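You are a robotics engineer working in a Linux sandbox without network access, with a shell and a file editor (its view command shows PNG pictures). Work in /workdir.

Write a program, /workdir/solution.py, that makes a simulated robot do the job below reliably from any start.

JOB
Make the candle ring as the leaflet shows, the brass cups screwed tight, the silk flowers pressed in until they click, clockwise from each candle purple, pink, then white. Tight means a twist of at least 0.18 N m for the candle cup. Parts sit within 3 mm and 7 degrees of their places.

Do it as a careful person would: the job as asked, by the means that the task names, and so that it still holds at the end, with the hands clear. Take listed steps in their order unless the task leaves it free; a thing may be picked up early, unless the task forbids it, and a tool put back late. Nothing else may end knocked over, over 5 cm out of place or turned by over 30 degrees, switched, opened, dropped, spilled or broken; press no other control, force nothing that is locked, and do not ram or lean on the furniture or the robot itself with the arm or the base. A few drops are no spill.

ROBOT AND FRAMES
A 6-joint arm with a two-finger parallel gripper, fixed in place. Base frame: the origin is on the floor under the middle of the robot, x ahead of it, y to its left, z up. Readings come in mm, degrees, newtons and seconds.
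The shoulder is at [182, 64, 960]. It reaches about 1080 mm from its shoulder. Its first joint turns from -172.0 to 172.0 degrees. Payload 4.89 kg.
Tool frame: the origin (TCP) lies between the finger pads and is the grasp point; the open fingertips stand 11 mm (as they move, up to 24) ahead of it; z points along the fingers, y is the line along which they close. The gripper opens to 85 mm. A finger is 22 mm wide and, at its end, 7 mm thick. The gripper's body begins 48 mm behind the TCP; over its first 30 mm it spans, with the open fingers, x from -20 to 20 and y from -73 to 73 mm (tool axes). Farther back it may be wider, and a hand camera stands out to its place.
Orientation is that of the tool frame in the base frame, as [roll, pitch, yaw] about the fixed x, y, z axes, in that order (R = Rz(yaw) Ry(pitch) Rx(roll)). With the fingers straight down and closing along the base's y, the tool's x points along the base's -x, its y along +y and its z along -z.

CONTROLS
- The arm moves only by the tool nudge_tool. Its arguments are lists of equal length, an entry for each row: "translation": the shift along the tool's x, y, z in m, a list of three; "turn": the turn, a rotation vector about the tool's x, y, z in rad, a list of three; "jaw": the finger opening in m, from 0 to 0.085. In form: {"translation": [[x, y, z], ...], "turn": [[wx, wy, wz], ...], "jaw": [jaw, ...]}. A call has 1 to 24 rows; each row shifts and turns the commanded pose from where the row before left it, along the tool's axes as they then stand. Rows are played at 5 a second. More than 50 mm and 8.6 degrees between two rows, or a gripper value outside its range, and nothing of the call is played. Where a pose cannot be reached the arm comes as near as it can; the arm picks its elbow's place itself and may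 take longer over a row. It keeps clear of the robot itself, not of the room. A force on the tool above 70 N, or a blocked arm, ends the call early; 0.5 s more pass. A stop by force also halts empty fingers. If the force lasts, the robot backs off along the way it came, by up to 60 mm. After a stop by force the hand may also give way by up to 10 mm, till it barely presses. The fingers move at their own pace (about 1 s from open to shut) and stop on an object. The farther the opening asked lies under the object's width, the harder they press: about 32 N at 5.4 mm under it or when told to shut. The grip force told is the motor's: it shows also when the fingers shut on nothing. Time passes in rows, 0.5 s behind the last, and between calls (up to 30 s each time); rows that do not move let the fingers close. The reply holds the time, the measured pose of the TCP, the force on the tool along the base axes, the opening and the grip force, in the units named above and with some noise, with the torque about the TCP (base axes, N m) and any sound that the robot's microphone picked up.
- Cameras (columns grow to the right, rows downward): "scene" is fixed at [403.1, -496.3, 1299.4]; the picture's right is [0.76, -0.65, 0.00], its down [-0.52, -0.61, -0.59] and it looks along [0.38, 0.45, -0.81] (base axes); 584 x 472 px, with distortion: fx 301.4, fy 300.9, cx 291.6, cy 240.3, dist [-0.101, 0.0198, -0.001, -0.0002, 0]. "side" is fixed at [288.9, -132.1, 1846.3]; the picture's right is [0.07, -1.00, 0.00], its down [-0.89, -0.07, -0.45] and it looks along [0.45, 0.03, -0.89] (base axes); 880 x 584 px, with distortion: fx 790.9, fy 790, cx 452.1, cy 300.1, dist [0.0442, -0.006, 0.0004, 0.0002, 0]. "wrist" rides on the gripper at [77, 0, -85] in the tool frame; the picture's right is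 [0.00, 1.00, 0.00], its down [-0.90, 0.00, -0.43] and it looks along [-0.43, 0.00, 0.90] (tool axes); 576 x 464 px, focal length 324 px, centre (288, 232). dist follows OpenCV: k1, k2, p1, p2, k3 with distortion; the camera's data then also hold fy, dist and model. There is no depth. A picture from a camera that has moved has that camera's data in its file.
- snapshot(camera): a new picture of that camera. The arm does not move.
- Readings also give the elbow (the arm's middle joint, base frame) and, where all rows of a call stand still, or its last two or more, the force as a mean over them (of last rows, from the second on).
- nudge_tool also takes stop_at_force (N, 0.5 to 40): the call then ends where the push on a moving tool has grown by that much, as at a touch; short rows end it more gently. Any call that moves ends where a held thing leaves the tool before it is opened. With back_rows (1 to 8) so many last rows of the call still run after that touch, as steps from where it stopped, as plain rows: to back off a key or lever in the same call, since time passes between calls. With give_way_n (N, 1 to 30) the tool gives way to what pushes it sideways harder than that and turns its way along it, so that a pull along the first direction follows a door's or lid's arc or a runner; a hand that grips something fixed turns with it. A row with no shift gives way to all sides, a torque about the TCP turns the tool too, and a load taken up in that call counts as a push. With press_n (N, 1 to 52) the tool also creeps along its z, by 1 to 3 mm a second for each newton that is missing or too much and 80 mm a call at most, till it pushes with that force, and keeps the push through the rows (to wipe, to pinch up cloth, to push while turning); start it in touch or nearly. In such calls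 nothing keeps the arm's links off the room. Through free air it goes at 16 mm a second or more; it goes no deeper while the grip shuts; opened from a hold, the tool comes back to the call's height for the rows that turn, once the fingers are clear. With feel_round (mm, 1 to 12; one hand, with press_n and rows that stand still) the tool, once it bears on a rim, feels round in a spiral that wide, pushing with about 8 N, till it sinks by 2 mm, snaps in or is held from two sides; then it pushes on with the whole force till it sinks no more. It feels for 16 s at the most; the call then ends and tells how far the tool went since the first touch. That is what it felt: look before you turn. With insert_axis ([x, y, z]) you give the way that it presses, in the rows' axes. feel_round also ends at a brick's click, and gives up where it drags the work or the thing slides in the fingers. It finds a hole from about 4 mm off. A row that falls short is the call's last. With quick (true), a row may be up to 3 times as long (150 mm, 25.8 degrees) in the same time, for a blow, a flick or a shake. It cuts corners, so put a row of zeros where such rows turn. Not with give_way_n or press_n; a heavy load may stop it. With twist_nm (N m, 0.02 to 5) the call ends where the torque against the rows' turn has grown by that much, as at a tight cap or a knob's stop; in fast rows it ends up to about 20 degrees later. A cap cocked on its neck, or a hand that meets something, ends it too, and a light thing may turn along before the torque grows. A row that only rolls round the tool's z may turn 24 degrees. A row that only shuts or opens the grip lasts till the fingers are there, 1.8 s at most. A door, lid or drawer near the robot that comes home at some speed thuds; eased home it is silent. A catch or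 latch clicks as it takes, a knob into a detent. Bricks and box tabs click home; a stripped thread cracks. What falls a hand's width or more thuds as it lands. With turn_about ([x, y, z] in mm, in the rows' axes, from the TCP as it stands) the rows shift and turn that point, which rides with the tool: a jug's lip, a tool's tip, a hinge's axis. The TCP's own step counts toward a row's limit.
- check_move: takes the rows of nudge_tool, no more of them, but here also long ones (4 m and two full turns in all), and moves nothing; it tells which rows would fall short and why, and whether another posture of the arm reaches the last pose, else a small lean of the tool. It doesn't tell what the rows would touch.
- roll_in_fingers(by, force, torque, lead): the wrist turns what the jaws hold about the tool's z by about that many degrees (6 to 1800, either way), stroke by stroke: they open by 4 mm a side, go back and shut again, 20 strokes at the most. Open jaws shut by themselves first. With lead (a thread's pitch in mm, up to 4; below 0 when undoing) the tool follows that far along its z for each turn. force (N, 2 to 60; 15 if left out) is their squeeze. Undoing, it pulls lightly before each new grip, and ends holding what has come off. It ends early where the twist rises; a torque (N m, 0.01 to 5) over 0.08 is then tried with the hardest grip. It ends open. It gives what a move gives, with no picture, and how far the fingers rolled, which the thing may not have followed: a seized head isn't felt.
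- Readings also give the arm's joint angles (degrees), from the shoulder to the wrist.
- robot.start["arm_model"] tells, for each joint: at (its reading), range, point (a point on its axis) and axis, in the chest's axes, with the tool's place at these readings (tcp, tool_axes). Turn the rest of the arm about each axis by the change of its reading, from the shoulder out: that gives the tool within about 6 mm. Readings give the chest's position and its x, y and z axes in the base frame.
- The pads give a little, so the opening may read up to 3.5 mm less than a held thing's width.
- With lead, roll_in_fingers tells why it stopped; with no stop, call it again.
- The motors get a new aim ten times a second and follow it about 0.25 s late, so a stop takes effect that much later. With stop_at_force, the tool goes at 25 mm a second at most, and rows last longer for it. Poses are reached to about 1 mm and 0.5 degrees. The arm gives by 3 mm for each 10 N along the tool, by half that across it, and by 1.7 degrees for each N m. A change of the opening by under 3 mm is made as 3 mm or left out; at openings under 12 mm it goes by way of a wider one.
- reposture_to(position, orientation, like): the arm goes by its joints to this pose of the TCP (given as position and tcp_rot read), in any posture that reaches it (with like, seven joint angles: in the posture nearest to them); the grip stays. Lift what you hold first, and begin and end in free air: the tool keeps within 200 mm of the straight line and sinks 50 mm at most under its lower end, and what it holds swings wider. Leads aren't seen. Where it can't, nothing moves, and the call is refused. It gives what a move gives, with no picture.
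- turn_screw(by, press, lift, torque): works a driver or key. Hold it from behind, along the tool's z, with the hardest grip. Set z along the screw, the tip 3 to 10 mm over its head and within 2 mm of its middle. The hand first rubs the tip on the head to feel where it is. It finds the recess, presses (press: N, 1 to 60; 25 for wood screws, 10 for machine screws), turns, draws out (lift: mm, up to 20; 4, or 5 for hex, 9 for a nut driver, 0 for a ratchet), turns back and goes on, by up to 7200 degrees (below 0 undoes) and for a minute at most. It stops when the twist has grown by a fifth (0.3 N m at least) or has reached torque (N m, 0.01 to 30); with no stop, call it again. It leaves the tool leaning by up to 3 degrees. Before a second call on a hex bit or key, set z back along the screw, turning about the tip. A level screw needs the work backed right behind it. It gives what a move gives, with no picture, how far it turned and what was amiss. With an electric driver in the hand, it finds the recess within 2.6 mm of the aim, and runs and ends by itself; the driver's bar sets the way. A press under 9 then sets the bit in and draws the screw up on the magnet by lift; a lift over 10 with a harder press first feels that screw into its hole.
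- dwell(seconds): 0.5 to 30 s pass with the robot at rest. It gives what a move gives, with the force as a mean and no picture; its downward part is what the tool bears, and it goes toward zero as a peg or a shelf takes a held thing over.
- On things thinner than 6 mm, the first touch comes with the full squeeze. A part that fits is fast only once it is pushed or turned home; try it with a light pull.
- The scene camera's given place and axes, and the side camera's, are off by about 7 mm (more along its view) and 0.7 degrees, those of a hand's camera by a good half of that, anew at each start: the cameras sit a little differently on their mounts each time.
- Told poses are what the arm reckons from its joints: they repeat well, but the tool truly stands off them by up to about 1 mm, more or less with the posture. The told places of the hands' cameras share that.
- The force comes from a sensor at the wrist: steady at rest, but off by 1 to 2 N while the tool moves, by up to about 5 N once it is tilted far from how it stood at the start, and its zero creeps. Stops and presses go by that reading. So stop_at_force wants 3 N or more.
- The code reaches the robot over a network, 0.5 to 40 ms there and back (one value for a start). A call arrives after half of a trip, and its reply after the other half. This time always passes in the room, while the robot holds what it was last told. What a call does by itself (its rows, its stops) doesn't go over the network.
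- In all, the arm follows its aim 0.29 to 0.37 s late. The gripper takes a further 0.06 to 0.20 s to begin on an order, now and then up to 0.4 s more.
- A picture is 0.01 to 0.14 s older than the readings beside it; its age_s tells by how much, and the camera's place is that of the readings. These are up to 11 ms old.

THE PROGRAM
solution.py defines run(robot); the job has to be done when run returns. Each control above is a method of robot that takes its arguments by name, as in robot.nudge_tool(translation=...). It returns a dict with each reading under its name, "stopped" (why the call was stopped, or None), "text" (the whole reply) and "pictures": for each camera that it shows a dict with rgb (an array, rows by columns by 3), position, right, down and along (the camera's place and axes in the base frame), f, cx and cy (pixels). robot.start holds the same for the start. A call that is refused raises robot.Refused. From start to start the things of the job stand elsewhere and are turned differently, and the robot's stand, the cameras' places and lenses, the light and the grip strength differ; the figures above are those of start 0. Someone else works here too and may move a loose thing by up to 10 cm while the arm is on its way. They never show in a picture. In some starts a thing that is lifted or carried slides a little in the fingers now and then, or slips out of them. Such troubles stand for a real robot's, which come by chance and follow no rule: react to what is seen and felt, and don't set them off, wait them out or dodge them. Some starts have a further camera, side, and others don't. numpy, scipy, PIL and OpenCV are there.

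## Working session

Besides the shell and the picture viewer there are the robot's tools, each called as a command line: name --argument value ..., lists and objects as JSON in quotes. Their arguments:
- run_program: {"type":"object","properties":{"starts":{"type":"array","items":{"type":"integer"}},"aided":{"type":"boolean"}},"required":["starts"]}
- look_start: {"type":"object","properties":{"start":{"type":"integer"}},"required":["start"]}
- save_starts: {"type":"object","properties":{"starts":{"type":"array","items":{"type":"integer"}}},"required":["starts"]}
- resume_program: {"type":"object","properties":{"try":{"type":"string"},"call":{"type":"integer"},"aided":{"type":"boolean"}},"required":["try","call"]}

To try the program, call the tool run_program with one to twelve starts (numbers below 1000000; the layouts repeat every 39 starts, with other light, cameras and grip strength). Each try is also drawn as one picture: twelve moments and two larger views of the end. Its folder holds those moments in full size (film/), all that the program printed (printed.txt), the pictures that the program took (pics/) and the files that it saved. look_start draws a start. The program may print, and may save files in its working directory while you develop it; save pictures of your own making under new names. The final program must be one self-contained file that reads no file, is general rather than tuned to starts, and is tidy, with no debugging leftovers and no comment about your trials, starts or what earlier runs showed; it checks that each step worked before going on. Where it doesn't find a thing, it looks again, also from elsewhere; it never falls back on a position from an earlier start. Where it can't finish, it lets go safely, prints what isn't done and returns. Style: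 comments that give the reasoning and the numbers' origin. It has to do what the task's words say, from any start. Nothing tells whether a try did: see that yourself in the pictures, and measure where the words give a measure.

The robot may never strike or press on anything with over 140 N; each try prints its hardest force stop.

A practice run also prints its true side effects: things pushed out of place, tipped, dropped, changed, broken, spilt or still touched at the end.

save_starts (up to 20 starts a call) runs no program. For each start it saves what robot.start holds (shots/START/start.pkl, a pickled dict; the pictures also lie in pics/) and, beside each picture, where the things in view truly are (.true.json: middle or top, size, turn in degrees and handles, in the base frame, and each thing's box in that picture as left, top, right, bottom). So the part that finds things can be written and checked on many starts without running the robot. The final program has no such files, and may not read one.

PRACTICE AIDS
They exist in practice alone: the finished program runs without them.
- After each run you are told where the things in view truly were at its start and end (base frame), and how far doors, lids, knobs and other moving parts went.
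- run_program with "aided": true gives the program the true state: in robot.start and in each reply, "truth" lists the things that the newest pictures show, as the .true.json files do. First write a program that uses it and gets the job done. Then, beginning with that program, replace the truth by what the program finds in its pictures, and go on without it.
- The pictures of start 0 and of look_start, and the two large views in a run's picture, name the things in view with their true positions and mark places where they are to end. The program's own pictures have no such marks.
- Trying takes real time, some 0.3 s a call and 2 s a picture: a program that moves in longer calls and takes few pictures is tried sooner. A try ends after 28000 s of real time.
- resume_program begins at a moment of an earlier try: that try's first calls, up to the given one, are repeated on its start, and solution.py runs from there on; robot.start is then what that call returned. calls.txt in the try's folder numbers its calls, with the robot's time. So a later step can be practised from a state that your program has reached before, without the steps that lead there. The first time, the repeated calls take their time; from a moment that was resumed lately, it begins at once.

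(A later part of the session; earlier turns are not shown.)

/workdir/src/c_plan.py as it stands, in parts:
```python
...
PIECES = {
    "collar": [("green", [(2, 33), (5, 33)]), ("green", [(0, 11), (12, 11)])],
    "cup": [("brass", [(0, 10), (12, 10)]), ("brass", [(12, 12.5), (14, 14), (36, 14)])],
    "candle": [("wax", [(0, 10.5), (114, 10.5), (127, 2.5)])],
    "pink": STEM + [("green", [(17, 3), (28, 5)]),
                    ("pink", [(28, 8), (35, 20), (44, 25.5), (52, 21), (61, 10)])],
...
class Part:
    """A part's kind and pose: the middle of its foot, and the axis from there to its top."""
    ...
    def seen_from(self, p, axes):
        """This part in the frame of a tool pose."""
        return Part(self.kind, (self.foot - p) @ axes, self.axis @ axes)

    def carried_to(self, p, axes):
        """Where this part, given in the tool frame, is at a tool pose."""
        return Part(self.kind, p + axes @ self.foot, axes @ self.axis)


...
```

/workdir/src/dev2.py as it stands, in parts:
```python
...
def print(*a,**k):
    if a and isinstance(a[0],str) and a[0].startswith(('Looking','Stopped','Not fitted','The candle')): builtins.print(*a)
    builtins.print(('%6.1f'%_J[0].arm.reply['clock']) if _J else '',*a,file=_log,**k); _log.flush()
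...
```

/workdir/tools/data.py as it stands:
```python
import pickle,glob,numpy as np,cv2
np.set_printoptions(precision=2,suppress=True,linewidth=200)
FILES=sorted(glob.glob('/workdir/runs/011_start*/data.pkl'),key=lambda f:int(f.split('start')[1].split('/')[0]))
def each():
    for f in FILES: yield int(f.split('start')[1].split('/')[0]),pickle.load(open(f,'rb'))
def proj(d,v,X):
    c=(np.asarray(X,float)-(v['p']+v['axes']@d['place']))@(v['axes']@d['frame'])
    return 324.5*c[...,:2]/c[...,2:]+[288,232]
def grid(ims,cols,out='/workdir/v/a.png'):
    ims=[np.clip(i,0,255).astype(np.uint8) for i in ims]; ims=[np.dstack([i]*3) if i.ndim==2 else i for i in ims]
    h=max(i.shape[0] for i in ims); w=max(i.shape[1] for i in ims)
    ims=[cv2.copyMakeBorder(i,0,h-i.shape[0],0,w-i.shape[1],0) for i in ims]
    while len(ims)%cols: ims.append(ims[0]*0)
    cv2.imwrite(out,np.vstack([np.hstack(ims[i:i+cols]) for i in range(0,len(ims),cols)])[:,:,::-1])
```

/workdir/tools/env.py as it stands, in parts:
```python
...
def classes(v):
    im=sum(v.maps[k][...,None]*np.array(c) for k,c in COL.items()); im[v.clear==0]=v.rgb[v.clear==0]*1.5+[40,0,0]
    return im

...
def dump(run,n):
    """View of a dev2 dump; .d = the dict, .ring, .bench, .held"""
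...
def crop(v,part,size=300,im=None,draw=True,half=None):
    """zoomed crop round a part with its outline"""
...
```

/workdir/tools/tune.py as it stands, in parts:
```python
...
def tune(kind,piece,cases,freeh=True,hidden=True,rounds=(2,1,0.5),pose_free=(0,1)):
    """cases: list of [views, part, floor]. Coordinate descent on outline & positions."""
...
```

```bash
cd /workdir; grep -n "fit_part (cup 8)" runs/013_start2/log.txt; awk '/fit_part \(pink 10\)/{f=1} f' runs/013_start2/log.txt | grep -v "hover\|unload\| track \|recentre" | cut -c1-330 | sed 's/the force on the tool changed by as much as was asked/F/'
```

```text
115: 770.0 fit_part (cup 8) -> None  [9.1s]
 904.5 fit_part (pink 10) -> None  
 912.2 fit (purple [ 470.32 -604.28  768.7 ] (V76 V77)) -> ([0.62 0.52] <purple [ 469.8 -604.3  739.7] t0.0 y0>)  
 927.3 pick (<purple [ 469.8 -604.3  739.7] t0.0 y0> <G sl30 w52>) -> None w55.4 held <purple [14.  -0.  34.4] t150.0 y180> 
 931.7 gauge () -> 0.38 V79 held [14.1  0.3 34.4] ax [-35.9   3.8 -44.5] 
 940.4 touch ([ -0.  -0. -21.] 3.50 1.50) -> True [ 692.  -147.6  809.2] F[1.2, 0.0, -2.3] M[-0.21, 0.14, -0.12] w55.4 ['stopped in row 8: F'] 
 948.1    reply [ 692.1 -150.6  799.4] F[2.9, -2.4, -0.4] M[0.14, 0.26, -0.02] w55.4 ['the tool went since the first touch: [0.1, -2.0, -3.0]', 'heard: snap', 'stopped in row 2: it sank and bears again, or is held from two sides']
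 948.1 feel_for_hole (4 9) -> None [ 692.1 -150.6  799.4] F[2.9, -2.4, -0.4] M[0.14, 0.26, -0.02] w55.4 ['the tool went since the first touch: [0.1, -2.0, -3.0]', 'heard: snap', 'stopped in row 2: it sank and bears again, or is held from two sides'] 
 948.1 insert (1) -> True  
 949.2 press_home () -> True  
 952.2 in_place (((purple 1))) -> ((purple 1)) V81 
 952.2 fit_part (purple 1) -> None  
 959.5 fit (purple [ 578.32 -612.28  768.7 ] (V82 V83)) -> ([0.54 0.62] <purple [ 579.3 -612.3  739.7] t0.0 y0>)  
 970.9 pick (<purple [ 579.3 -612.3  739.7] t0.0 y0> <G sl30 w52>) -> None w56.5 held <purple [14.8  0.  34.9] t150.1 y-180> 
 974.8 gauge () -> 0.75 V85 held [14.8  0.8 34.9] ax [-35.3  -1.6 -45.1] 
 986.9 touch ([ -0.  -0. -21.] 3.50 1.50) -> True [ 493.3 -152.1  805. ] F[1.5, -0.3, -1.7] M[-0.2, 0.15, -0.12] w56.5 ['stopped in row 11: F'] 
 986.9 insert (5) -> True  
 989.1 touch ([ -0.  -0. -20.] 15.70 1.00) -> True [ 493.1 -152.   804.4] F[1.1, -1.1, -0.8] M[-0.18, 0.05, -0.1] w56.5 ['stopped in row 9: F'] 
 992.7 touch ([ -0.  -0. -20.] 26.80 1.00) -> True [ 493.3 -153.8  800.6] F[0.5, -4.1, -1.9] M[-0.38, 0.11, -0.11] w56.5 ['stopped in row 15: F'] 
 997.0    reply [ 492.7 -155.5  798.1] F[-2.4, -2.9, -1.6] M[-0.25, 0.12, -0.04] w56.2 ['heard: snap', 'stopped in row 19: F']
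 997.0 touch ([ -0.  -0. -20.] 39.90 1.00) -> True [ 492.7 -155.5  798.1] F[-2.4, -2.9, -1.6] M[-0.25, 0.12, -0.04] w56.2 ['heard: snap', 'stopped in row 19: F'] 
 997.0 press_home () -> True  
1003.1 in_place (((purple 5))) -> ((purple 5)) V88 
1003.1 fit_part (purple 5) -> None  
1012.7 fit (purple [ 458.32 -321.78  774.7 ] (V89 V90)) -> ([0.74 0.74] <purple [ 458.3 -322.8  745.7] t0.0 y0>)  
1032.2 pick (<purple [ 458.3 -322.8  745.7] t0.0 y0> <G sl30 w52>) -> None w54.7 held <purple [15.1 -0.  34.7] t150.3 y180> 
1037.2 gauge () -> 0.94 V92 held [15.1 -0.9 34.7] ax [-33.7   1.5 -46.3] 
1044.4 touch ([ -0.  -0. -21.] 3.50 1.50) -> True [581.6  13.3 814. ] F[0.7, 1.0, 0.5] M[-0.13, 0.02, -0.07] w52.6 ['stopped in row 6: F'] 
1054.6    reply [577.6  17.3 806.7] F[1.3, 0.2, 1.0] M[-0.01, -0.07, 0.0] w52.6 ['the tool went since the first touch: [-3.9, 4.0, -7.1]', 'stopped in row 2: it sank and bears again, or is held from two sides']
1054.6 feel_for_hole (4 9) -> None [577.6  17.3 806.7] F[1.3, 0.2, 1.0] M[-0.01, -0.07, 0.0] w52.6 ['the tool went since the first touch: [-3.9, 4.0, -7.1]', 'stopped in row 2: it sank and bears again, or is held from two sides'] 
1054.6 insert (9) -> True  
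1056.4 touch ([ -0.  -0. -20.] 9.24 1.00) -> True [577.4  17.3 806.7] F[0.2, 0.2, 0.7] M[-0.01, -0.06, -0.02] w52.6 ['stopped in row 6: F'] 
1060.0 touch ([ -0.  -0. -20.] 27.70 1.00) -> True [574.3  21.4 801.6] F[-1.9, 3.8, 1.6] M[0.0, 0.1, -0.01] w47.2 ['stopped in row 16: F'] 
1064.7    reply [570.6  23.8 797.1] F[-5.2, 1.1, 4.9] M[-0.13, 0.12, -0.04] w44.6 ['stopped in row 19: the held thing left the tool']
1064.7  ! touch ([ -0.  -0. -20.] 38.80 1.00) the part slipped out
1064.7  ! press_home () the part slipped out
1064.7  ! fit_part (purple 9) the part slipped out
1064.7 Looking again: the part slipped out.
1071.3  ! put_down (<purple [ 689.4 -300.4  741.1] t51.6 y0>) the purple is not in the fingers as meant
1074.5 recover () -> None  
1093.7 follow (V96) -> None  
1093.7 survey ((V94 V95 V96 V97 V98 V99) ) -> True V100 0.66<candle [635.3 201.9 747.7] t0.0 y0> 0.65<candle [637.8 121.4 747.7] t0.0 y0> 0.62<candle [632.8 281.4 747.7] t0.0 y0> 0.29<purple [ 702.7 -326.7  744. ] t60.0 y20> 0.78<white [ 462.8 -486.1  745.7] t0.0 y0> 0.76<white [ 624.8 -400.6  745.7] t0.0 y0> 0.75<white [ 540.3 
1103.8 fit (purple [ 726.26 -318.08  758.48] (V101 V102)) -> ([0.55 0.52] <purple [ 703.4 -327.   741.3] t55.0 y26>)  
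1121.1 pick (<purple [ 703.4 -327.   741.3] t55.0 y26> <G sl30 w52>) -> None w50.8 held <purple [14.3 -0.  34.9] t149.8 y180> 
1123.9 gauge () -> 1.88 V104 held [15.6 -1.3 35.6] ax [-37.3   0.8 -43.5] 
1134.0 touch ([ -0.  -0. -21.] 3.50 1.50) -> True [581.3  12.  807.4] F[1.5, 1.0, -0.6] M[-0.13, 0.03, -0.08] w50.8 ['stopped in row 10: F'] 
1134.0 insert (9) -> True  
1136.6 touch ([ -0.  -0. -20.] 16.30 1.00) -> True [581.5  11.8 805.9] F[3.5, -0.5, 1.3] M[-0.15, 0.12, -0.1] w50.8 ['stopped in row 10: F'] 
1139.7 touch ([ -0.  -0. -20.] 26.40 1.00) -> True [582.6  11.9 804.7] F[6.0, 1.2, -0.4] M[-0.09, -0.05, -0.09] w50.8 ['stopped in row 13: F'] 
1139.7 Looking again: 40.1 is not a number from 0.5 to 40.
1149.2 touch ([ -0.  -0. -34.] 3 1.50) -> True [ 592.2 -104.6  772.5] F[0.2, -1.1, 0.3] M[0.12, 0.0, -0.03] w50.8 ['stopped in row 12: F'] 
1153.1 put_down (<purple [ 570.5 -105.9  741.1] t51.6 y0>) -> <purple [ 570.1 -105.4  740.6] t51.6 y-0>  
1153.1 recover () -> None  
1172.5 follow (V108) -> None  
1172.5 survey ((V106 V107 V108 V109 V110 V111) ) -> True V112 0.64<candle [638.1 121.6 747.7] t0.0 y0> 0.57<candle [632.6 281.6 747.7] t0.0 y0> 0.54<candle [637.6 204.1 747.7] t0.0 y0> 0.26<purple [ 571.1 -108.5  744. ] t60.0 y6> 0.77<white [ 624.6 -398.4  745.7] t0.0 y0> 0.76<white [ 539.6 -318.4  745.7] t0.0 y0> 0.75<white [ 4
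1182.3 fit (purple [ 596.08 -105.91  758.48] (V113 V114)) -> ([0.55 0.57] <purple [ 569.9 -107.2  741.3] t55.0 y3>)  
1193.2 pick (<purple [ 569.9 -107.2  741.3] t55.0 y3> <G sl36 w52>) -> None w51.1 held <purple [16.7  0.  32.9] t144.0 y-180> 
1195.2 gauge () -> 1.19 V116 held [17.7 -0.4 33.3] ax [-39.9  -1.6 -41.1] 
1202.2 touch ([ -0.  -0. -21.] 3.50 1.50) -> True [580.3  14.5 813.7] F[-0.1, 1.6, -0.2] M[-0.1, -0.06, -0.09] w50.4 ['stopped in row 5: F'] 
1205.3    reply [580.8  15.9 804.4] F[2.0, 1.1, 1.5] M[-0.07, 0.13, -0.08] w50.4 ['the tool went since the first touch: [0.7, 1.3, -9.4]', 'stopped in row 2: it sank and bears again, or is held from two sides']
1205.3 feel_for_hole (4 9) -> None [580.8  15.9 804.4] F[2.0, 1.1, 1.5] M[-0.07, 0.13, -0.08] w50.4 ['the tool went since the first touch: [0.7, 1.3, -9.4]', 'stopped in row 2: it sank and bears again, or is held from two sides'] 
1205.3 insert (9) -> True  
1207.2 touch ([ -0.  -0. -20.] 10.15 1.00) -> True [580.9  16.  804.1] F[1.8, 1.1, 1.0] M[-0.09, 0.07, -0.11] w50.4 ['stopped in row 7: F'] 
1210.6 touch ([ -0.  -0. -20.] 26.30 1.00) -> True [582.1  15.9 802.1] F[2.9, 0.3, 1.2] M[0.03, 0.08, -0.03] w50.4 ['stopped in row 14: F'] 
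1214.6 touch ([ -0.  -0. -20.] 38.10 1.00) -> True [582.6  15.9 801.2] F[5.5, 3.2, 1.6] M[0.0, -0.06, -0.13] w50.4 ['stopped in row 18: F'] 
1214.6 press_home () -> False  
1220.7 gauge () -> 2.37 V118 held [18.3 -2.7 33.5] ax [-44.    2.4 -36.6] 
1232.3 touch ([ -0.  -0. -34.] 3 1.50) -> True [ 717.1 -362.   776. ] F[1.0, -1.4, -2.9] M[-0.36, 0.17, -0.11] w50.4 ['stopped in row 13: F'] 
1233.2 feel_length () -> None  
1237.4 gauge () -> 1.57 V119 held [17.5 -2.7 34.7] ax [-44.3   2.4 -36.3] 
1247.3 touch ([ -0.  -0. -21.] 3.50 1.50) -> True [574.7  13.6 814. ] F[1.1, 1.1, 0.1] M[-0.12, -0.01, -0.13] w50.4 ['stopped in row 6: F'] 
1255.6    reply [581.1  14.6 800.5] F[0.8, 1.4, 1.9] M[-0.1, 0.04, -0.1] w50.4 ['the tool went since the first touch: [6.4, 0.9, -13.2]', 'stopped in row 2: it sank and bears again, or is held from two sides']
1255.6 feel_for_hole (4 9) -> None [581.1  14.6 800.5] F[0.8, 1.4, 1.9] M[-0.1, 0.04, -0.1] w50.4 ['the tool went since the first touch: [6.4, 0.9, -13.2]', 'stopped in row 2: it sank and bears again, or is held from two sides'] 
1255.6 insert (9) -> True  
1257.3 touch ([ -0.  -0. -20.] 9.32 1.00) -> True [581.2  14.6 800.6] F[1.0, 1.0, 1.3] M[-0.07, -0.05, -0.08] w50.4 ['stopped in row 6: F'] 
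1260.3 touch ([ -0.  -0. -20.] 25.70 1.00) -> True [581.5  14.8 800.6] F[2.3, 1.1, 1.7] M[-0.09, -0.18, -0.13] w50.4 ['stopped in row 12: F'] 
1264.2 touch ([ -0.  -0. -20.] 37.30 1.00) -> True [581.3  15.4 798.9] F[1.0, 1.6, -0.9] M[-0.09, -0.15, -0.13] w50.0 ['stopped in row 17: F'] 
1264.2 press_home () -> False  
1270.4 gauge () -> 4.55 V121 held [13.5 -3.9 36.7] ax [-43.5   6.1 -36.8] 
1282.0 touch ([ -0.  -0. -34.] 3 1.50) -> True [ 716.  -356.7  774.8] F[1.1, -0.4, -2.6] M[-0.39, 0.14, -0.12] w50.0 ['stopped in row 13: F'] 
1283.0 feel_length () -> None  
1287.0 gauge () -> 0.64 V122 held [13.6 -4.2 37.5] ax [-43.8   5.4 -36.5] 
1301.0 touch ([ -0.  -0. -21.] 3.50 1.50) -> True [570.1  12.  799. ] F[-0.2, 1.6, -0.8] M[-0.13, -0.15, -0.16] w50.0 ['stopped in row 14: F'] 
1301.0 insert (9) -> True  
1302.8 touch ([ -0.  -0. -20.] 16.20 1.00) -> True [569.5  11.3 798.1] F[1.3, 1.0, -1.3] M[-0.08, -0.07, -0.08] w50.0 ['stopped in row 6: F'] 
1305.9 touch ([ -0.  -0. -20.] 28.70 1.00) -> True [569.1  11.6 797.8] F[-1.7, -1.8, -0.1] M[-0.12, -0.09, -0.1] w50.0 ['stopped in row 13: F'] 
1310.6 touch ([ -0.  -0. -20.] 39.50 1.00) -> False [566.3   8.6 788.1] F[-1.3, -7.0, 32.6] M[-0.76, 1.21, 0.05] w44.3 [] 
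1314.6 press_home () -> False  
1321.3  ! gauge () the purple is not in the fingers as meant
1321.3  ! fit_part (purple 9) the purple is not in the fingers as meant
1321.3 Looking again: the purple is not in the fingers as meant.
1327.6  ! put_down (<purple [ 569.3 -105.9  741.1] t51.6 y0>) the purple is not in the fingers as meant
1330.8 recover () -> None  
1350.6 follow (V127) -> None  
1350.6 survey ((V125 V126 V127 V128 V129 V130) ) -> True V131 0.64<candle [635.2 201.9 747.7] t0.0 y0> 0.62<candle [637.7 121.4 747.7] t0.0 y0> 0.61<candle [632.2 281.9 747.7] t0.0 y0> 0.37<purple [ 572.8 -121.5  741.3] t55.0 y26> 0.76<white [ 462.2 -486.1  745.7] t0.0 y0> 0.75<white [ 624.7 -398.6  745.7] t0.0 y0> 0.75<white [ 
1360.5 fit (purple [ 594.2  -111.05  757.93] (V132 V133)) -> ([0.52 0.55] <purple [ 570.4 -121.7  743.1] t58.8 y23>)  
1377.5 pick (<purple [ 570.4 -121.7  743.1] t58.8 y23> <G sl36 w52>) -> None w51.8 held <purple [16.8  0.  33.4] t144.3 y-180> 
1379.5 gauge () -> 1.36 V135 held [17.7 -0.8 33.9] ax [-42.   -2.3 -38.9] 
1392.1 touch ([ -0.  -0. -21.] 3.50 1.50) -> True [577.   17.3 807.7] F[1.3, 1.4, 0.7] M[-0.18, 0.02, -0.17] w51.8 ['stopped in row 9: F'] 
1392.1 insert (9) -> True  
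1394.2 touch ([ -0.  -0. -20.] 14.20 1.00) -> True [577.   17.2 807.6] F[1.8, 1.1, 1.7] M[-0.13, 0.05, -0.12] w51.8 ['stopped in row 8: F'] 
1397.2 touch ([ -0.  -0. -20.] 25.20 1.00) -> True [577.4  17.1 807.4] F[2.9, 0.9, 1.5] M[-0.07, 0.04, -0.07] w51.8 ['stopped in row 13: F'] 
1401.3 touch ([ -0.  -0. -20.] 37.40 1.00) -> True [579.7  16.7 805.7] F[4.7, -0.4, 0.4] M[-0.1, -0.12, -0.11] w51.8 ['stopped in row 17: F'] 
1401.3 press_home () -> False  
1407.4 gauge () -> 1.37 V137 held [19.  -0.5 34.4] ax [-44.7  -1.3 -35.8] 
1414.8 touch ([ -0.  -0. -34.] 3 1.50) -> True [526.8 211.2 776.3] F[-0.9, -0.9, 0.2] M[0.15, -0.16, -0.05] w51.8 ['stopped in row 11: F'] 
1415.7 feel_length () -> None  
1419.9 gauge () -> 1.01 V138 held [18.4 -0.9 35. ] ax [-45.2  -1.3 -35.2] 
1433.2 touch ([ -0.  -0. -21.] 3.50 1.50) -> True [574.7  17.4 813. ] F[1.6, 1.5, -0.6] M[-0.17, -0.11, -0.18] w51.1 ['stopped in row 6: F'] 
1437.4    reply [576.2  18.4 806.3] F[1.8, 1.5, 1.7] M[-0.12, -0.03, -0.12] w51.1 ['the tool went since the first touch: [1.5, 0.7, -6.4]', 'stopped in row 2: it sank and bears again, or is held from two sides']
1437.4 feel_for_hole (4 9) -> None [576.2  18.4 806.3] F[1.8, 1.5, 1.7] M[-0.12, -0.03, -0.12] w51.1 ['the tool went since the first touch: [1.5, 0.7, -6.4]', 'stopped in row 2: it sank and bears again, or is held from two sides'] 
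1437.4 insert (9) -> True  
1439.0 touch ([ -0.  -0. -20.] 9.06 1.00) -> True [576.2  18.4 806.4] F[2.0, 1.1, 1.1] M[-0.11, 0.0, -0.09] w51.1 ['stopped in row 5: F'] 
1441.8 touch ([ -0.  -0. -20.] 25.20 1.00) -> True [576.1  18.4 806.3] F[2.9, 1.3, 1.0] M[-0.13, -0.07, -0.12] w51.1 ['stopped in row 12: F'] 
1445.6 touch ([ -0.  -0. -20.] 37.30 1.00) -> True [576.3  18.5 806.1] F[2.3, 1.3, 0.9] M[-0.14, -0.04, -0.12] w51.1 ['stopped in row 16: F'] 
1445.6 press_home () -> False  
1452.3 gauge () -> 0.75 V140 held [18.4 -1.7 35. ] ax [-45.2   1.  -35.2] 
1464.9 touch ([ -0.  -0. -21.] 3.50 1.50) -> True [573.6  15.6 813.4] F[1.5, 1.2, -0.5] M[-0.1, -0.11, -0.13] w51.1 ['stopped in row 6: F'] 
1469.7    reply [574.3  16.1 806.5] F[1.2, 0.7, 0.8] M[-0.09, -0.04, -0.13] w51.1 ['the tool went since the first touch: [0.9, 0.4, -6.5]', 'stopped in row 2: it sank and bears again, or is held from two sides']
1469.7 feel_for_hole (4 9) -> None [574.3  16.1 806.5] F[1.2, 0.7, 0.8] M[-0.09, -0.04, -0.13] w51.1 ['the tool went since the first touch: [0.9, 0.4, -6.5]', 'stopped in row 2: it sank and bears again, or is held from two sides'] 
1469.7 insert (9) -> True  
1471.3 touch ([ -0.  -0. -20.] 9.57 1.00) -> True [574.   16.2 806.4] F[0.6, 1.2, 0.8] M[-0.09, -0.07, -0.15] w51.1 ['stopped in row 6: F'] 
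1474.3 touch ([ -0.  -0. -20.] 26.80 1.00) -> True [573.9  16.5 806.4] F[1.1, 1.5, 0.7] M[-0.11, -0.2, -0.18] w51.1 ['stopped in row 12: F'] 
1478.3 touch ([ -0.  -0. -20.] 38.90 1.00) -> True [572.9  17.1 804.2] F[-0.6, 4.2, 0.0] M[0.04, -0.02, -0.04] w50.8 ['stopped in row 18: F'] 
1478.3 press_home () -> False  
1484.8 gauge () -> 7.77 V142 held [11.6 -3.2 38.5] ax [-44.    5.4 -36.3] 
1492.6 touch ([ -0.  -0. -34.] 3 1.50) -> True [524.2 205.8 773.2] F[0.3, -0.7, 0.1] M[0.15, -0.08, 0.03] w50.8 ['stopped in row 12: F'] 
1493.5 feel_length () -> None  
1497.8 gauge () -> 0.61 V143 held [12.1 -3.  38.2] ax [-43.9   4.6 -36.6] 
1503.3 insert (9) -> False  
1503.3  ! fit_part (purple 9) the purple did not go into its place
1503.3 Looking again: the purple did not go into its place.
1513.3 touch ([ -0.  -0. -34.] 3 1.50) -> True [ 581.1 -102.   773.7] F[1.2, -0.7, 0.4] M[0.1, 0.09, 0.01] w50.8 ['stopped in row 16: F'] 
1517.2 put_down (<purple [ 569.  -103.4  741.1] t51.6 y0>) -> <purple [ 567.8 -103.7  735.8] t51.8 y-0>  
1517.2 recover () -> None  
1536.6 follow (V147) -> None  
1536.6 survey ((V145 V146 V147 V148 V149 V150) ) -> False V151 0.63<candle [638.9 121.7 747.7] t0.0 y0> 0.60<candle [636.4 201.7 747.7] t0.0 y0> 0.55<candle [631.9 281.7 747.7] t0.0 y0> 0.79<white [ 623.9 -400.3  745.7] t0.0 y0> 0.75<white [ 461.4 -485.8  745.7] t0.0 y0> 0.75<white [ 540.9 -318.3  745.7] t0.0 y0> holders [([542.
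1559.0 survey ((V145 V146 V147 V148 V149 V150) ) -> True V158 0.67<candle [636.9 121.7 747.7] t0.0 y0> 0.61<candle [638.4 204.2 747.7] t0.0 y0> 0.60<candle [631.9 281.7 747.7] t0.0 y0> 0.35<purple [ 566.6 -105.3  747.5] t65.0 y0> 0.81<white [ 623.9 -400.3  745.7] t0.0 y0> 0.75<white [ 538.9 -320.8  745.7] t0.0 y0> 0.71<white [ 4
1572.5 fit (purple [ 592.92 -105.26  759.76] (V159 V160)) -> ([0.53 0.59] <purple [ 566.5 -105.   742.2] t57.5 y3>)  
1584.1 pick (<purple [ 566.5 -105.   742.2] t57.5 y3> <G sl42 w52>) -> None w50.8 held <purple [19.6 -0.1 31.4] t138.0 y180> 
1586.1 gauge () -> 0.68 V162 held [20.2 -0.5 31.5] ax [-44.2  -1.7 -36.4] 
1593.3 touch ([ -0.  -0. -21.] 3.50 1.50) -> True [579.5  18.1 813.5] F[0.3, 2.0, -0.9] M[-0.15, -0.08, -0.18] w50.8 ['stopped in row 5: F'] 
1596.5    reply [578.5  19.2 805.7] F[1.2, 1.0, 0.6] M[-0.11, 0.06, -0.13] w50.8 ['the tool went since the first touch: [-0.6, 0.8, -7.5]', 'stopped in row 2: it sank and bears again, or is held from two sides']
1596.5 feel_for_hole (4 9) -> None [578.5  19.2 805.7] F[1.2, 1.0, 0.6] M[-0.11, 0.06, -0.13] w50.8 ['the tool went since the first touch: [-0.6, 0.8, -7.5]', 'stopped in row 2: it sank and bears again, or is held from two sides'] 
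1596.5 insert (9) -> True  
1598.2 touch ([ -0.  -0. -20.] 10.52 1.00) -> True [578.4  19.2 805.7] F[1.6, 1.2, 0.6] M[-0.13, -0.01, -0.14] w50.8 ['stopped in row 6: F'] 
1601.3 touch ([ -0.  -0. -20.] 26.80 1.00) -> True [579.2  19.5 804.8] F[1.9, 1.2, 0.9] M[-0.17, 0.03, -0.17] w50.8 ['stopped in row 13: F'] 
1605.5 touch ([ -0.  -0. -20.] 38.50 1.00) -> True [580.5  19.5 802. ] F[4.6, 2.2, -0.6] M[0.03, -0.18, -0.08] w50.4 ['stopped in row 18: F'] 
1605.5 press_home () -> False  
1611.8 gauge () -> 1.70 V164 held [20.2 -2.2 31.6] ax [-44.3   1.7 -36.3] 
1623.3 touch ([ -0.  -0. -34.] 3 1.50) -> True [ 730.  -332.4  775.9] F[1.0, -1.3, -2.1] M[-0.22, 0.15, -0.13] w50.4 ['stopped in row 12: F'] 
1624.2 feel_length () -> None  
1628.3 gauge () -> 1.20 V165 held [19.7 -2.9 32.3] ax [-44.5   3.2 -36. ] 
1640.4 touch ([ -0.  -0. -21.] 3.50 1.50) -> True [577.4  16.4 813.5] F[1.8, 1.1, -1.1] M[-0.1, -0.15, -0.14] w50.4 ['stopped in row 6: F'] 
1646.1    reply [580.   17.  800.6] F[0.6, 0.3, 0.4] M[-0.04, -0.15, -0.05] w50.4 ['the tool went since the first touch: [3.0, 0.4, -12.8]', 'stopped in row 2: it sank and bears again, or is held from two sides']
1646.1 feel_for_hole (4 9) -> None [580.   17.  800.6] F[0.6, 0.3, 0.4] M[-0.04, -0.15, -0.05] w50.4 ['the tool went since the first touch: [3.0, 0.4, -12.8]', 'stopped in row 2: it sank and bears again, or is held from two sides'] 
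1646.1 insert (9) -> True  
1647.8 touch ([ -0.  -0. -20.] 9.95 1.00) -> True [580.1  17.  800.9] F[1.0, 1.4, 1.5] M[-0.17, -0.09, -0.16] w50.4 ['stopped in row 6: F'] 
1650.8 touch ([ -0.  -0. -20.] 25.30 1.00) -> True [580.2  17.1 801. ] F[2.5, 0.8, 1.7] M[-0.08, -0.1, -0.07] w50.4 ['stopped in row 13: F'] 
1654.5    reply [581.9  17.1 799.3] F[1.0, 1.2, 0.6] M[-0.04, -0.06, -0.14] w50.4 ['heard: snap', 'stopped in row 16: F']
1654.5 touch ([ -0.  -0. -20.] 37.10 1.00) -> True [581.9  17.1 799.3] F[1.0, 1.2, 0.6] M[-0.04, -0.06, -0.14] w50.4 ['heard: snap', 'stopped in row 16: F'] 
1654.5 press_home () -> True  
1662.8 in_place (((purple 9))) -> ((purple 9)) V168 
1662.8 fit_part (purple 9) -> None  [2.1s]
1670.1 fit (white [ 538.92 -320.76  788.7 ] (V169 V170)) -> ([0.8  0.75] <white [ 539.9 -319.8  745.7] t0.0 y0>)  
1688.0 pick (<white [ 539.9 -319.8  745.7] t0.0 y0> <G sl30 w52>) -> None w50.8 held <white [21.9 -0.2 47.3] t150.2 y179> 
1692.0 gauge () -> 2.15 V172 held [19.9  0.1 48.1] ax [-28.5   0.3 -49.7] 
1702.3 touch ([ -0.  -0. -21.] 3.50 1.50) -> True [ 586.6 -214.2  827.7] F[1.4, 0.1, 0.9] M[-0.08, 0.06, -0.02] w50.8 ['stopped in row 7: F'] 
1705.2    reply [ 587.1 -214.1  815.8] F[2.3, 1.3, 1.5] M[-0.22, 0.09, -0.11] w50.8 ['the tool went since the first touch: [0.3, -0.2, -11.2]', 'heard: snap', 'stopped in row 2: it sank and bears again, or is held from two sides']
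1705.2 feel_for_hole (4 9) -> None [ 587.1 -214.1  815.8] F[2.3, 1.3, 1.5] M[-0.22, 0.09, -0.11] w50.8 ['the tool went since the first touch: [0.3, -0.2, -11.2]', 'heard: snap', 'stopped in row 2: it sank and bears again, or is held from two sides'] 
1705.2 insert (3) -> True  
1706.3 press_home () -> True  
1709.2 in_place (((white 3))) -> ((white 3)) V174 
1709.2 fit_part (white 3) -> None  
1716.2 fit (white [ 461.42 -485.76  788.7 ] (V175 V176)) -> ([0.8  0.81] <white [ 461.9 -486.8  745.7] t0.0 y0>)  
1735.6 pick (<white [ 461.9 -486.8  745.7] t0.0 y0> <G sl30 w52>) -> None w50.0 held <white [21.4  0.1 46.7] t149.9 y-180> 
1739.5 gauge () -> 2.97 V178 held [18.6 -0.2 47.8] ax [-24.8  -0.1 -51.7] 
1750.9 touch ([ -0.  -0. -21.] 3.50 1.50) -> True [490.5 -38.7 829.7] F[0.9, -0.6, -1.0] M[-0.05, 0.09, -0.06] w50.0 ['stopped in row 5: F'] 
1756.4    reply [491.4 -39.2 815.9] F[1.7, -0.3, -1.7] M[-0.09, 0.2, -0.2] w50.0 ['the tool went since the first touch: [0.6, -0.9, -13.8]', 'heard: snap', 'stopped in row 2: it sank and bears again, or is held from two sides']
1756.4 feel_for_hole (4 9) -> None [491.4 -39.2 815.9] F[1.7, -0.3, -1.7] M[-0.09, 0.2, -0.2] w50.0 ['the tool went since the first touch: [0.6, -0.9, -13.8]', 'heard: snap', 'stopped in row 2: it sank and bears again, or is held from two sides'] 
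1756.4 insert (7) -> True  
1757.5 press_home () -> True  
1760.4 in_place (((white 7))) -> ((white 7)) V180 
1760.4 fit_part (white 7) -> None  
1767.3 fit (white [ 623.92 -400.26  788.7 ] (V181 V182)) -> ([0.77 0.75] <white [ 624.4 -399.8  745.7] t0.0 y0>)  
1786.8 pick (<white [ 624.4 -399.8  745.7] t0.0 y0> <G sl30 w52>) -> None w47.9 held <white [21.1  0.  46.7] t150.0 y-180> 
1790.3 gauge () -> 3.22 V184 held [18.2  0.1 47.9] ax [-24.   -1.5 -52. ] 
1801.5 touch ([ -0.  -0. -21.] 3.50 1.50) -> True [686.7 -36.1 827.7] F[2.1, 0.8, -0.6] M[-0.12, 0.05, -0.09] w47.9 ['stopped in row 6: F'] 
1805.3    reply [686.6 -35.4 815.7] F[0.2, 1.2, -0.6] M[-0.13, 0.0, -0.1] w47.9 ['the tool went since the first touch: [-0.6, 0.5, -1.8]', 'heard: snap', 'stopped in row 2: it sank and bears again, or is held from two sides']
1805.3 feel_for_hole (4 9) -> None [686.6 -35.4 815.7] F[0.2, 1.2, -0.6] M[-0.13, 0.0, -0.1] w47.9 ['the tool went since the first touch: [-0.6, 0.5, -1.8]', 'heard: snap', 'stopped in row 2: it sank and bears again, or is held from two sides'] 
1805.3 insert (11) -> True  
1806.4 press_home () -> True  
1809.6 in_place (((white 11))) -> ((white 11)) V186 
1809.6 fit_part (white 11) -> None  
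1816.2 fit (candle [636.92 121.74 811.2 ] (V187 V188)) -> ([0.72 0.73] <candle [638.9 122.7 747.7] t0.0 y0>)  
1830.1 pick (<candle [638.9 122.7 747.7] t0.0 y0> <G sl0 w21>) -> None w20.9 held <candle [  1.   -0.1 113.7] t179.7 y162> 
1833.1 gauge () -> 1.25 V190 held [ -0.2  -0.5 113.7] ax [  2.7   0.1 -57.2] 
1841.8 touch ([ -0.  -0. -29.] 3.50 1.50) -> True [ 707.1 -102.5  922.2] F[0.2, -1.0, -0.3] M[0.13, 0.0, -0.01] w20.9 ['stopped in row 7: F'] 
1860.1 feel_for_hole (4 9) -> None [704.  -94.9 900.7] F[0.2, -3.2, 7.8] M[-0.07, 0.13, -0.02] w20.9 ['the tool went since the first touch: [-3.4, 7.7, -5.7]'] 
1860.1 insert (0) -> True  
1861.8 touch ([-0. -0. -6.] 8 1.00) -> True [704.5 -94.7 900.8] F[1.1, -0.9, 0.4] M[0.09, 0.02, 0.0] w20.9 ['stopped in row 6: F'] 
1864.8 in_place (((candle 0))) -> ((candle 0)) V192 
1864.8 fit_part (candle 0) -> None  
1872.2 fit (candle [638.42 204.24 811.2 ] (V193 V194)) -> ([0.59 0.71] <candle [635.9 202.2 747.7] t0.0 y0>)  
1883.6 pick (<candle [635.9 202.2 747.7] t0.0 y0> <G sl0 w21>) -> None w20.9 held <candle [ -0.1  -0.3 114. ] t179.7 y72> 
1886.5 gauge () -> 6.41 V196 held [  6.2  -1.2 114.3] ax [  0.1   0.3 -57.3] 
1892.4 touch ([ -0.  -0. -34.] 3 1.50) -> True [ 595.8 -109.3  853.9] F[0.7, -0.9, 0.2] M[0.08, 0.08, -0.01] w20.9 ['stopped in row 12: F'] 
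1893.3 feel_length () -> None  
1895.7  ! follow (V197) the ring is not in sight
1895.7  ! gauge () the ring is not in sight
1895.7  ! fit_part (candle 4) the ring is not in sight
1895.7 Looking again: the ring is not in sight.
1897.2  ! put_down (<candle [ 527.5 -105.   750.2] t90.0 y0>) no room to set the candle down
1898.9    reply [ 588.4 -145.2 1070.4] F[0.3, -1.4, -1.1] M[0.22, 0.0, -0.01] w39.6 ['heard: thud']
1900.4 recover () -> None  
1919.6 follow (V200) -> None  
1919.6 survey ((V198 V199 V200 V201 V202 V203) ) -> True V204 0.56<candle [631.8 282.5 747.7] t0.0 y0> 0.39<candle [ 593.5 -252.4  750.2] t90.0 y92> holders [([542.0, -402.0], [215.0, 214.0]), ([629.0, 201.0], [76.0, 226.0])] leaflet True 
1930.0 fit (candle [631.78 282.54 811.2 ] (V205 V206)) -> ([0.52 0.7 ] <candle [633.3 282.  747.7] t0.0 y0>)  
1946.8 pick (<candle [633.3 282.  747.7] t0.0 y0> <G sl0 w21>) -> None w20.9 held <candle [ -1.    0.  114.8] t180.0 y-90> 
1949.8  ! follow (V208) the ring is not in sight
1949.8  ! gauge () the ring is not in sight
1949.8  ! fit_part (candle 4) the ring is not in sight
1949.8 Looking again: the ring is not in sight.
1951.3  ! put_down (<candle [ 650.3 -300.   750.2] t90.0 y0>) no room to set the candle down
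1953.0    reply [ 583.7  -41.8 1069.3] F[1.4, -0.5, -2.2] M[-0.1, 0.14, -0.09] w39.6 ['heard: thud']
1954.5 recover () -> None  
1974.4  ! follow (V211) the ring is not in sight
1974.4 Looking again: the ring is not in sight.
1976.2 recover () -> None  
1994.4 follow (V218) -> None  
1994.4 survey ((V216 V217 V218 V219 V220 V221) ) -> False V222 0.59<candle [590.1  29.2 750.2] t90.0 y-100> holders [([542.0, -402.0], [214.0, 215.0]), ([630.0, 201.0], [75.0, 226.0])] leaflet True 
2015.8 survey ((V216 V217 V218 V219 V220 V221) ) -> False V229 0.47<candle [577.4  29.5 772.2] t90.0 y-98> holders [([542.0, -402.0], [214.0, 215.0]), ([632.0, 201.0], [70.0, 226.0])] leaflet True [2.1s]
2027.6 fit (candle [568.59 -33.35 772.2 ] (V230 V231)) -> ([ 0.06 -0.08] <candle [615.3  11.6 754.5] t97.9 y-138>)  
2027.6  ! fit_part (candle 4) the candle is not where it was
2027.6 Looking again: the candle is not where it was.
2029.5 recover () -> None  
2048.8 follow (V234) -> None  
2048.8 survey ((V232 V233 V234 V235 V236 V237) ) -> False V238 0.58<candle [590.   29.4 750.2] t90.0 y-100> holders [([542.0, -402.0], [215.0, 214.0]), ([629.0, 201.0], [75.0, 226.0])] leaflet True 
2070.2 survey ((V232 V233 V234 V235 V236 V237) ) -> False V245 0.40<candle [572.6  30.4 750.2] t90.0 y-92> holders [([543.0, -402.0], [214.0, 215.0]), ([632.0, 202.0], [70.0, 226.0])] leaflet True [2.0s]
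2084.1 fit (candle [570.43 -33.1  750.2 ] (V246 V247)) -> ([ 0.74 -0.12] <candle [568.9  29.9 750.2] t90.0 y-89>)  
2084.1  ! fit_part (candle 4) the candle is not where it was
2084.1 Looking again: the candle is not where it was.
2085.9 recover () -> None  
2104.9 follow (V250) -> None  
2104.9 survey ((V248 V249 V250 V251 V252 V253) ) -> True V254 0.41<candle [ 594.8 -252.1  750.2] t90.0 y92> 0.59<candle [591.1  30.9 750.2] t90.0 y-100> holders [([542.0, -402.0], [214.0, 215.0]), ([629.0, 201.0], [75.0, 225.0])] leaflet True 
2114.7 fit (candle [580.05 -31.67 750.2 ] (V255 V256)) -> ([ 0.75 -0.08] <candle [577.5  31.2 750.2] t90.0 y-94>)  
2114.7  ! fit_part (candle 4) the candle is not where it was
2114.7 Looking again: the candle is not where it was.
2116.6 recover () -> None  
2137.2  ! follow (V259) the ring is not in sight
2137.2 Looking again: the ring is not in sight.
2138.9 recover () -> None  
2138.9 Stopped: a step failed 7 times.
2140.0 Not fitted: candle at place 4, candle at place 8
```

```bash
cd /workdir; ls -l --time-style=full-iso runs/013_start2/v00{1,2,3}.pkl runs/013_start2/v{100,186,260}.pkl runs/013_start0/v00{1,2}.pkl runs/013_start0/v030.pkl runs/013_start2/film.png | cut -c24-; ls runs/013_start2/pics | wc -l; tail -3 runs/013_start2/calls.txt | cut -c1-200; cat > /tmp/a.py <<'EOF'
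exec(open('/workdir/tools/env.py').read())
R='013_start2'; ims=[]
for n in (190,196,197):
    v=dump(R,n); h=v.held.carried_to(v.p,v.axes); ims+=[v.rgb,crop(v,h,464,half=110),crop(v,h,464,im=classes(v),half=110)]
grid(ims,3)
EOF
python /tmp/a.py
```

```text
t  372095 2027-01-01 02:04:56.984461330 +0000 runs/013_start0/v001.pkl
t  350139 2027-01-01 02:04:58.714070167 +0000 runs/013_start0/v002.pkl
t  315877 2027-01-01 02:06:58.738900323 +0000 runs/013_start0/v030.pkl
t 1213415 1970-01-01 00:00:00.000000000 +0000 runs/013_start2/film.png
t  418336 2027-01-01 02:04:56.953927302 +0000 runs/013_start2/v001.pkl
t  398131 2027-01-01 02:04:58.688673729 +0000 runs/013_start2/v002.pkl
t  413413 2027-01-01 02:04:59.958885143 +0000 runs/013_start2/v003.pkl
t  412534 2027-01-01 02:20:53.217845464 +0000 runs/013_start2/v100.pkl
t  424543 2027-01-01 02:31:50.524339636 +0000 runs/013_start2/v186.pkl
t  405281 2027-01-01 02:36:00.000618876 +0000 runs/013_start2/v260.pkl
532
1040 2137.2 s snapshot
1041 2138.9 s nudge_tool
1042 2140.0 s nudge_tool
```

View /workdir/v/a.png

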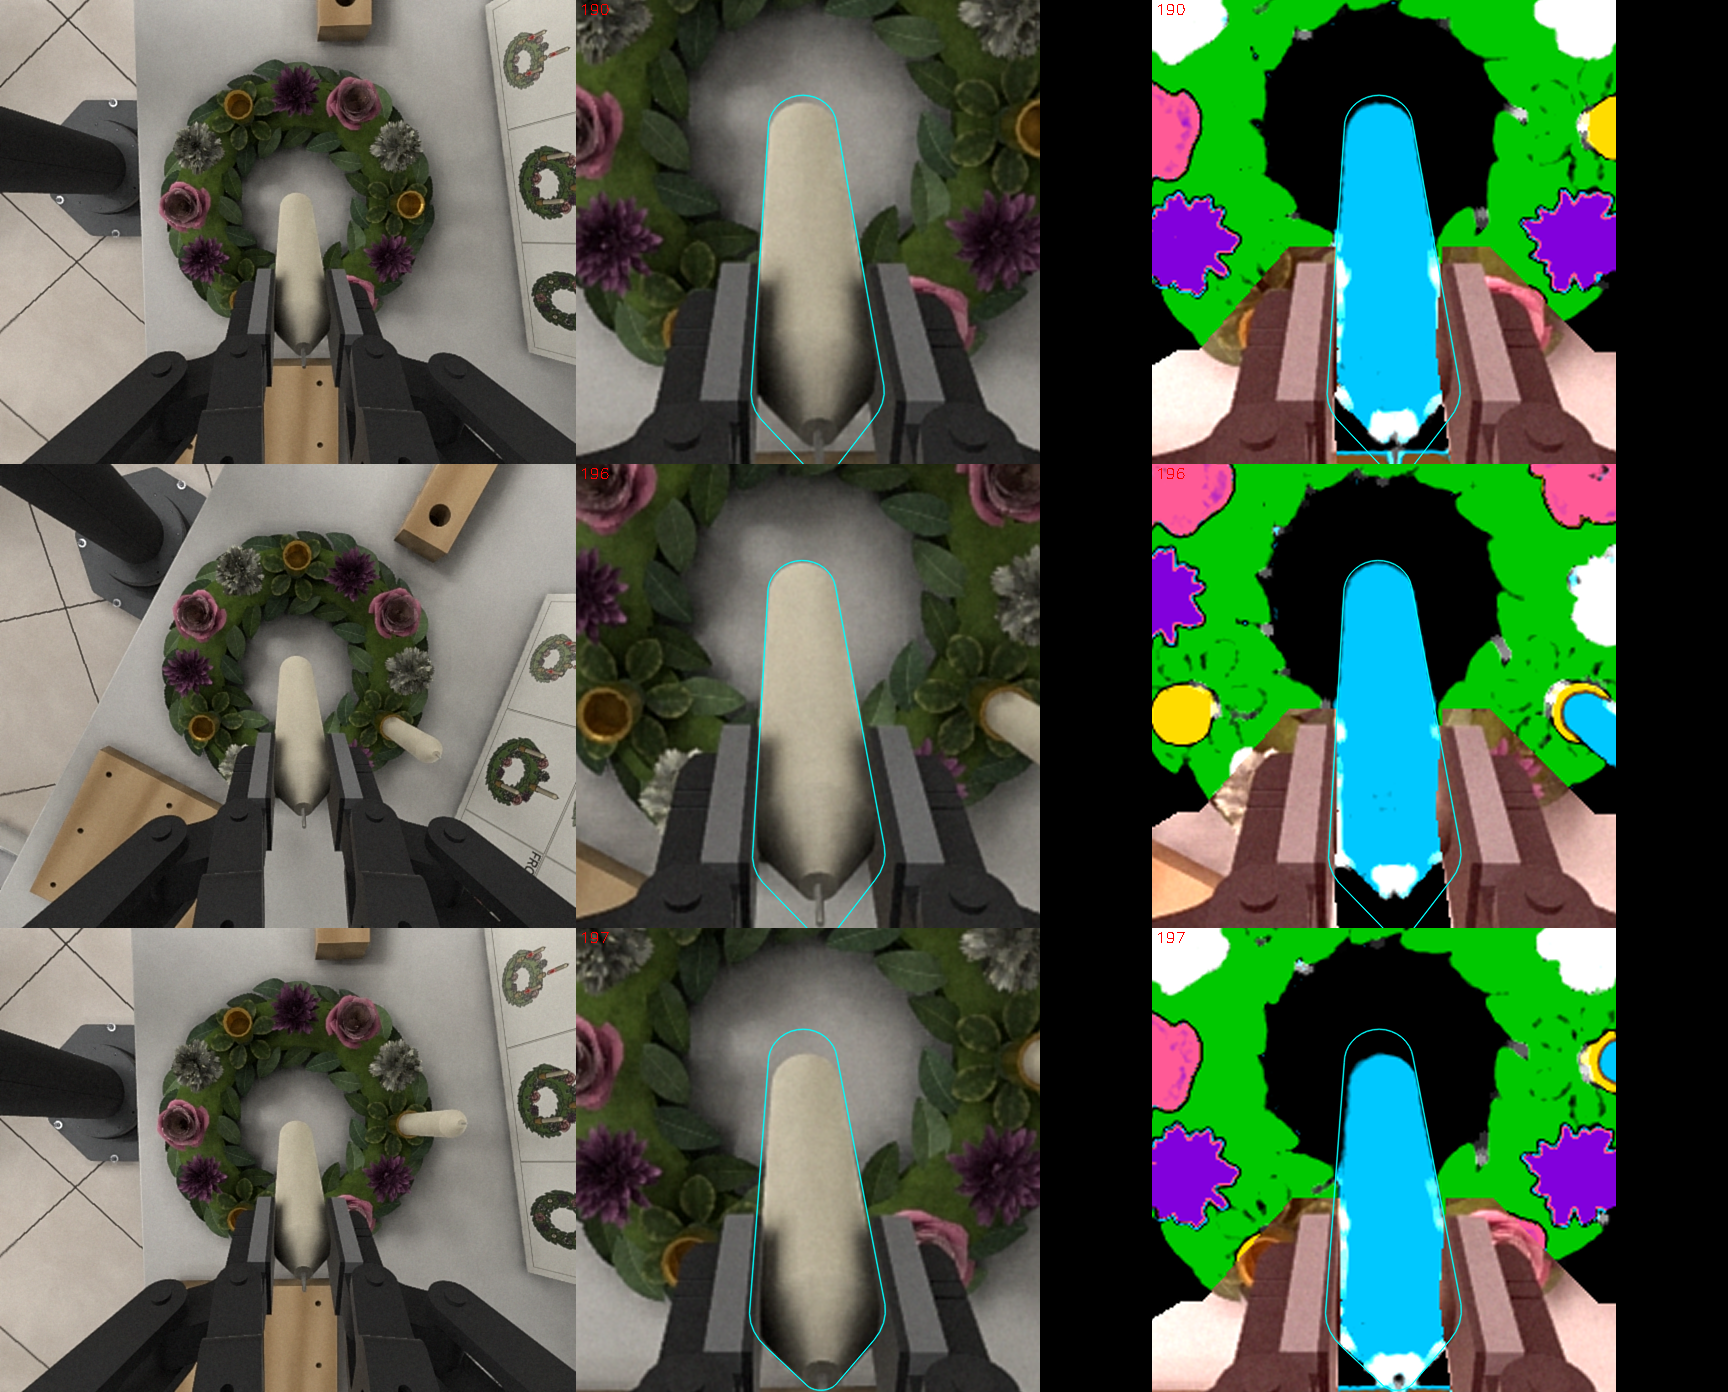

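```bash
cd /workdir; cat > /tmp/a.py <<'EOF'
exec(open('/workdir/tools/tune.py').read())
R='013_start2'
D=lambda *n:[dump(R,k) for k in n]
PIECES['candle'][0]=('wax',[(0,9.5),(3,10.5),(108,10.5),(121,3)])
cases=[[D(187,188,189),Part('candle',[638.9,122.7,747.7]),771.7],[D(193,194,195),Part('candle',[635.9,202.2,747.7]),771.7],[D(205,206,207),Part('candle',[633.3,282,747.7]),771.7]]
for n in (190,196,197):
    v=dump(R,n); cases.append([[v],Part('candle',[0,0,114],[0,0,-1]).carried_to(v.p,v.axes),-np.inf])
tune('candle',0,cases,rounds=(1,.5))
for c in cases[3:]: print(c[1].seen_from(c[0][0].p,c[0][0].axes).foot)
ims=[crop(v,c[1]) for c in cases for v in c[0]][3:]
ims+=[crop(v,c[1],im=classes(v)) for c in cases[1:2] for v in c[0]]
for n,f in ((79,[14,0,34.4]),(85,[14.8,0,34.9]),(92,[15.1,0,34.7]),(172,[21.9,0,47.3]),(178,[21.4,0,46.7]),(184,[21.1,0,46.7])):
    v=dump(R,n); h=v.held.carried_to(v.p,v.axes); ims+=[crop(v,h),crop(v,h,im=classes(v),draw=False)]
grid(ims,6)
EOF
python /tmp/a.py
```

```text
candle [[0.0, 9.5], [4.5, 10.5], [108.0, 10.5], [119.5, 3.0]]
   [639.4 121.7 747.7] [0.89 0.74 0.89]
   [635.9 202.2 747.7] [0.67 0.87 0.89]
   [633.3 282.  747.7] [0.66 0.89 0.72]
   [586.66 -97.14 928.81] [0.94]
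   [584.16 -96.16 930.64] [0.94]
   [ 588.63 -106.04  928.51] [0.92]
[ -0.94  -0.   113.65]
[ -0.   0. 114.]
[ -0.  -0. 114.]
```

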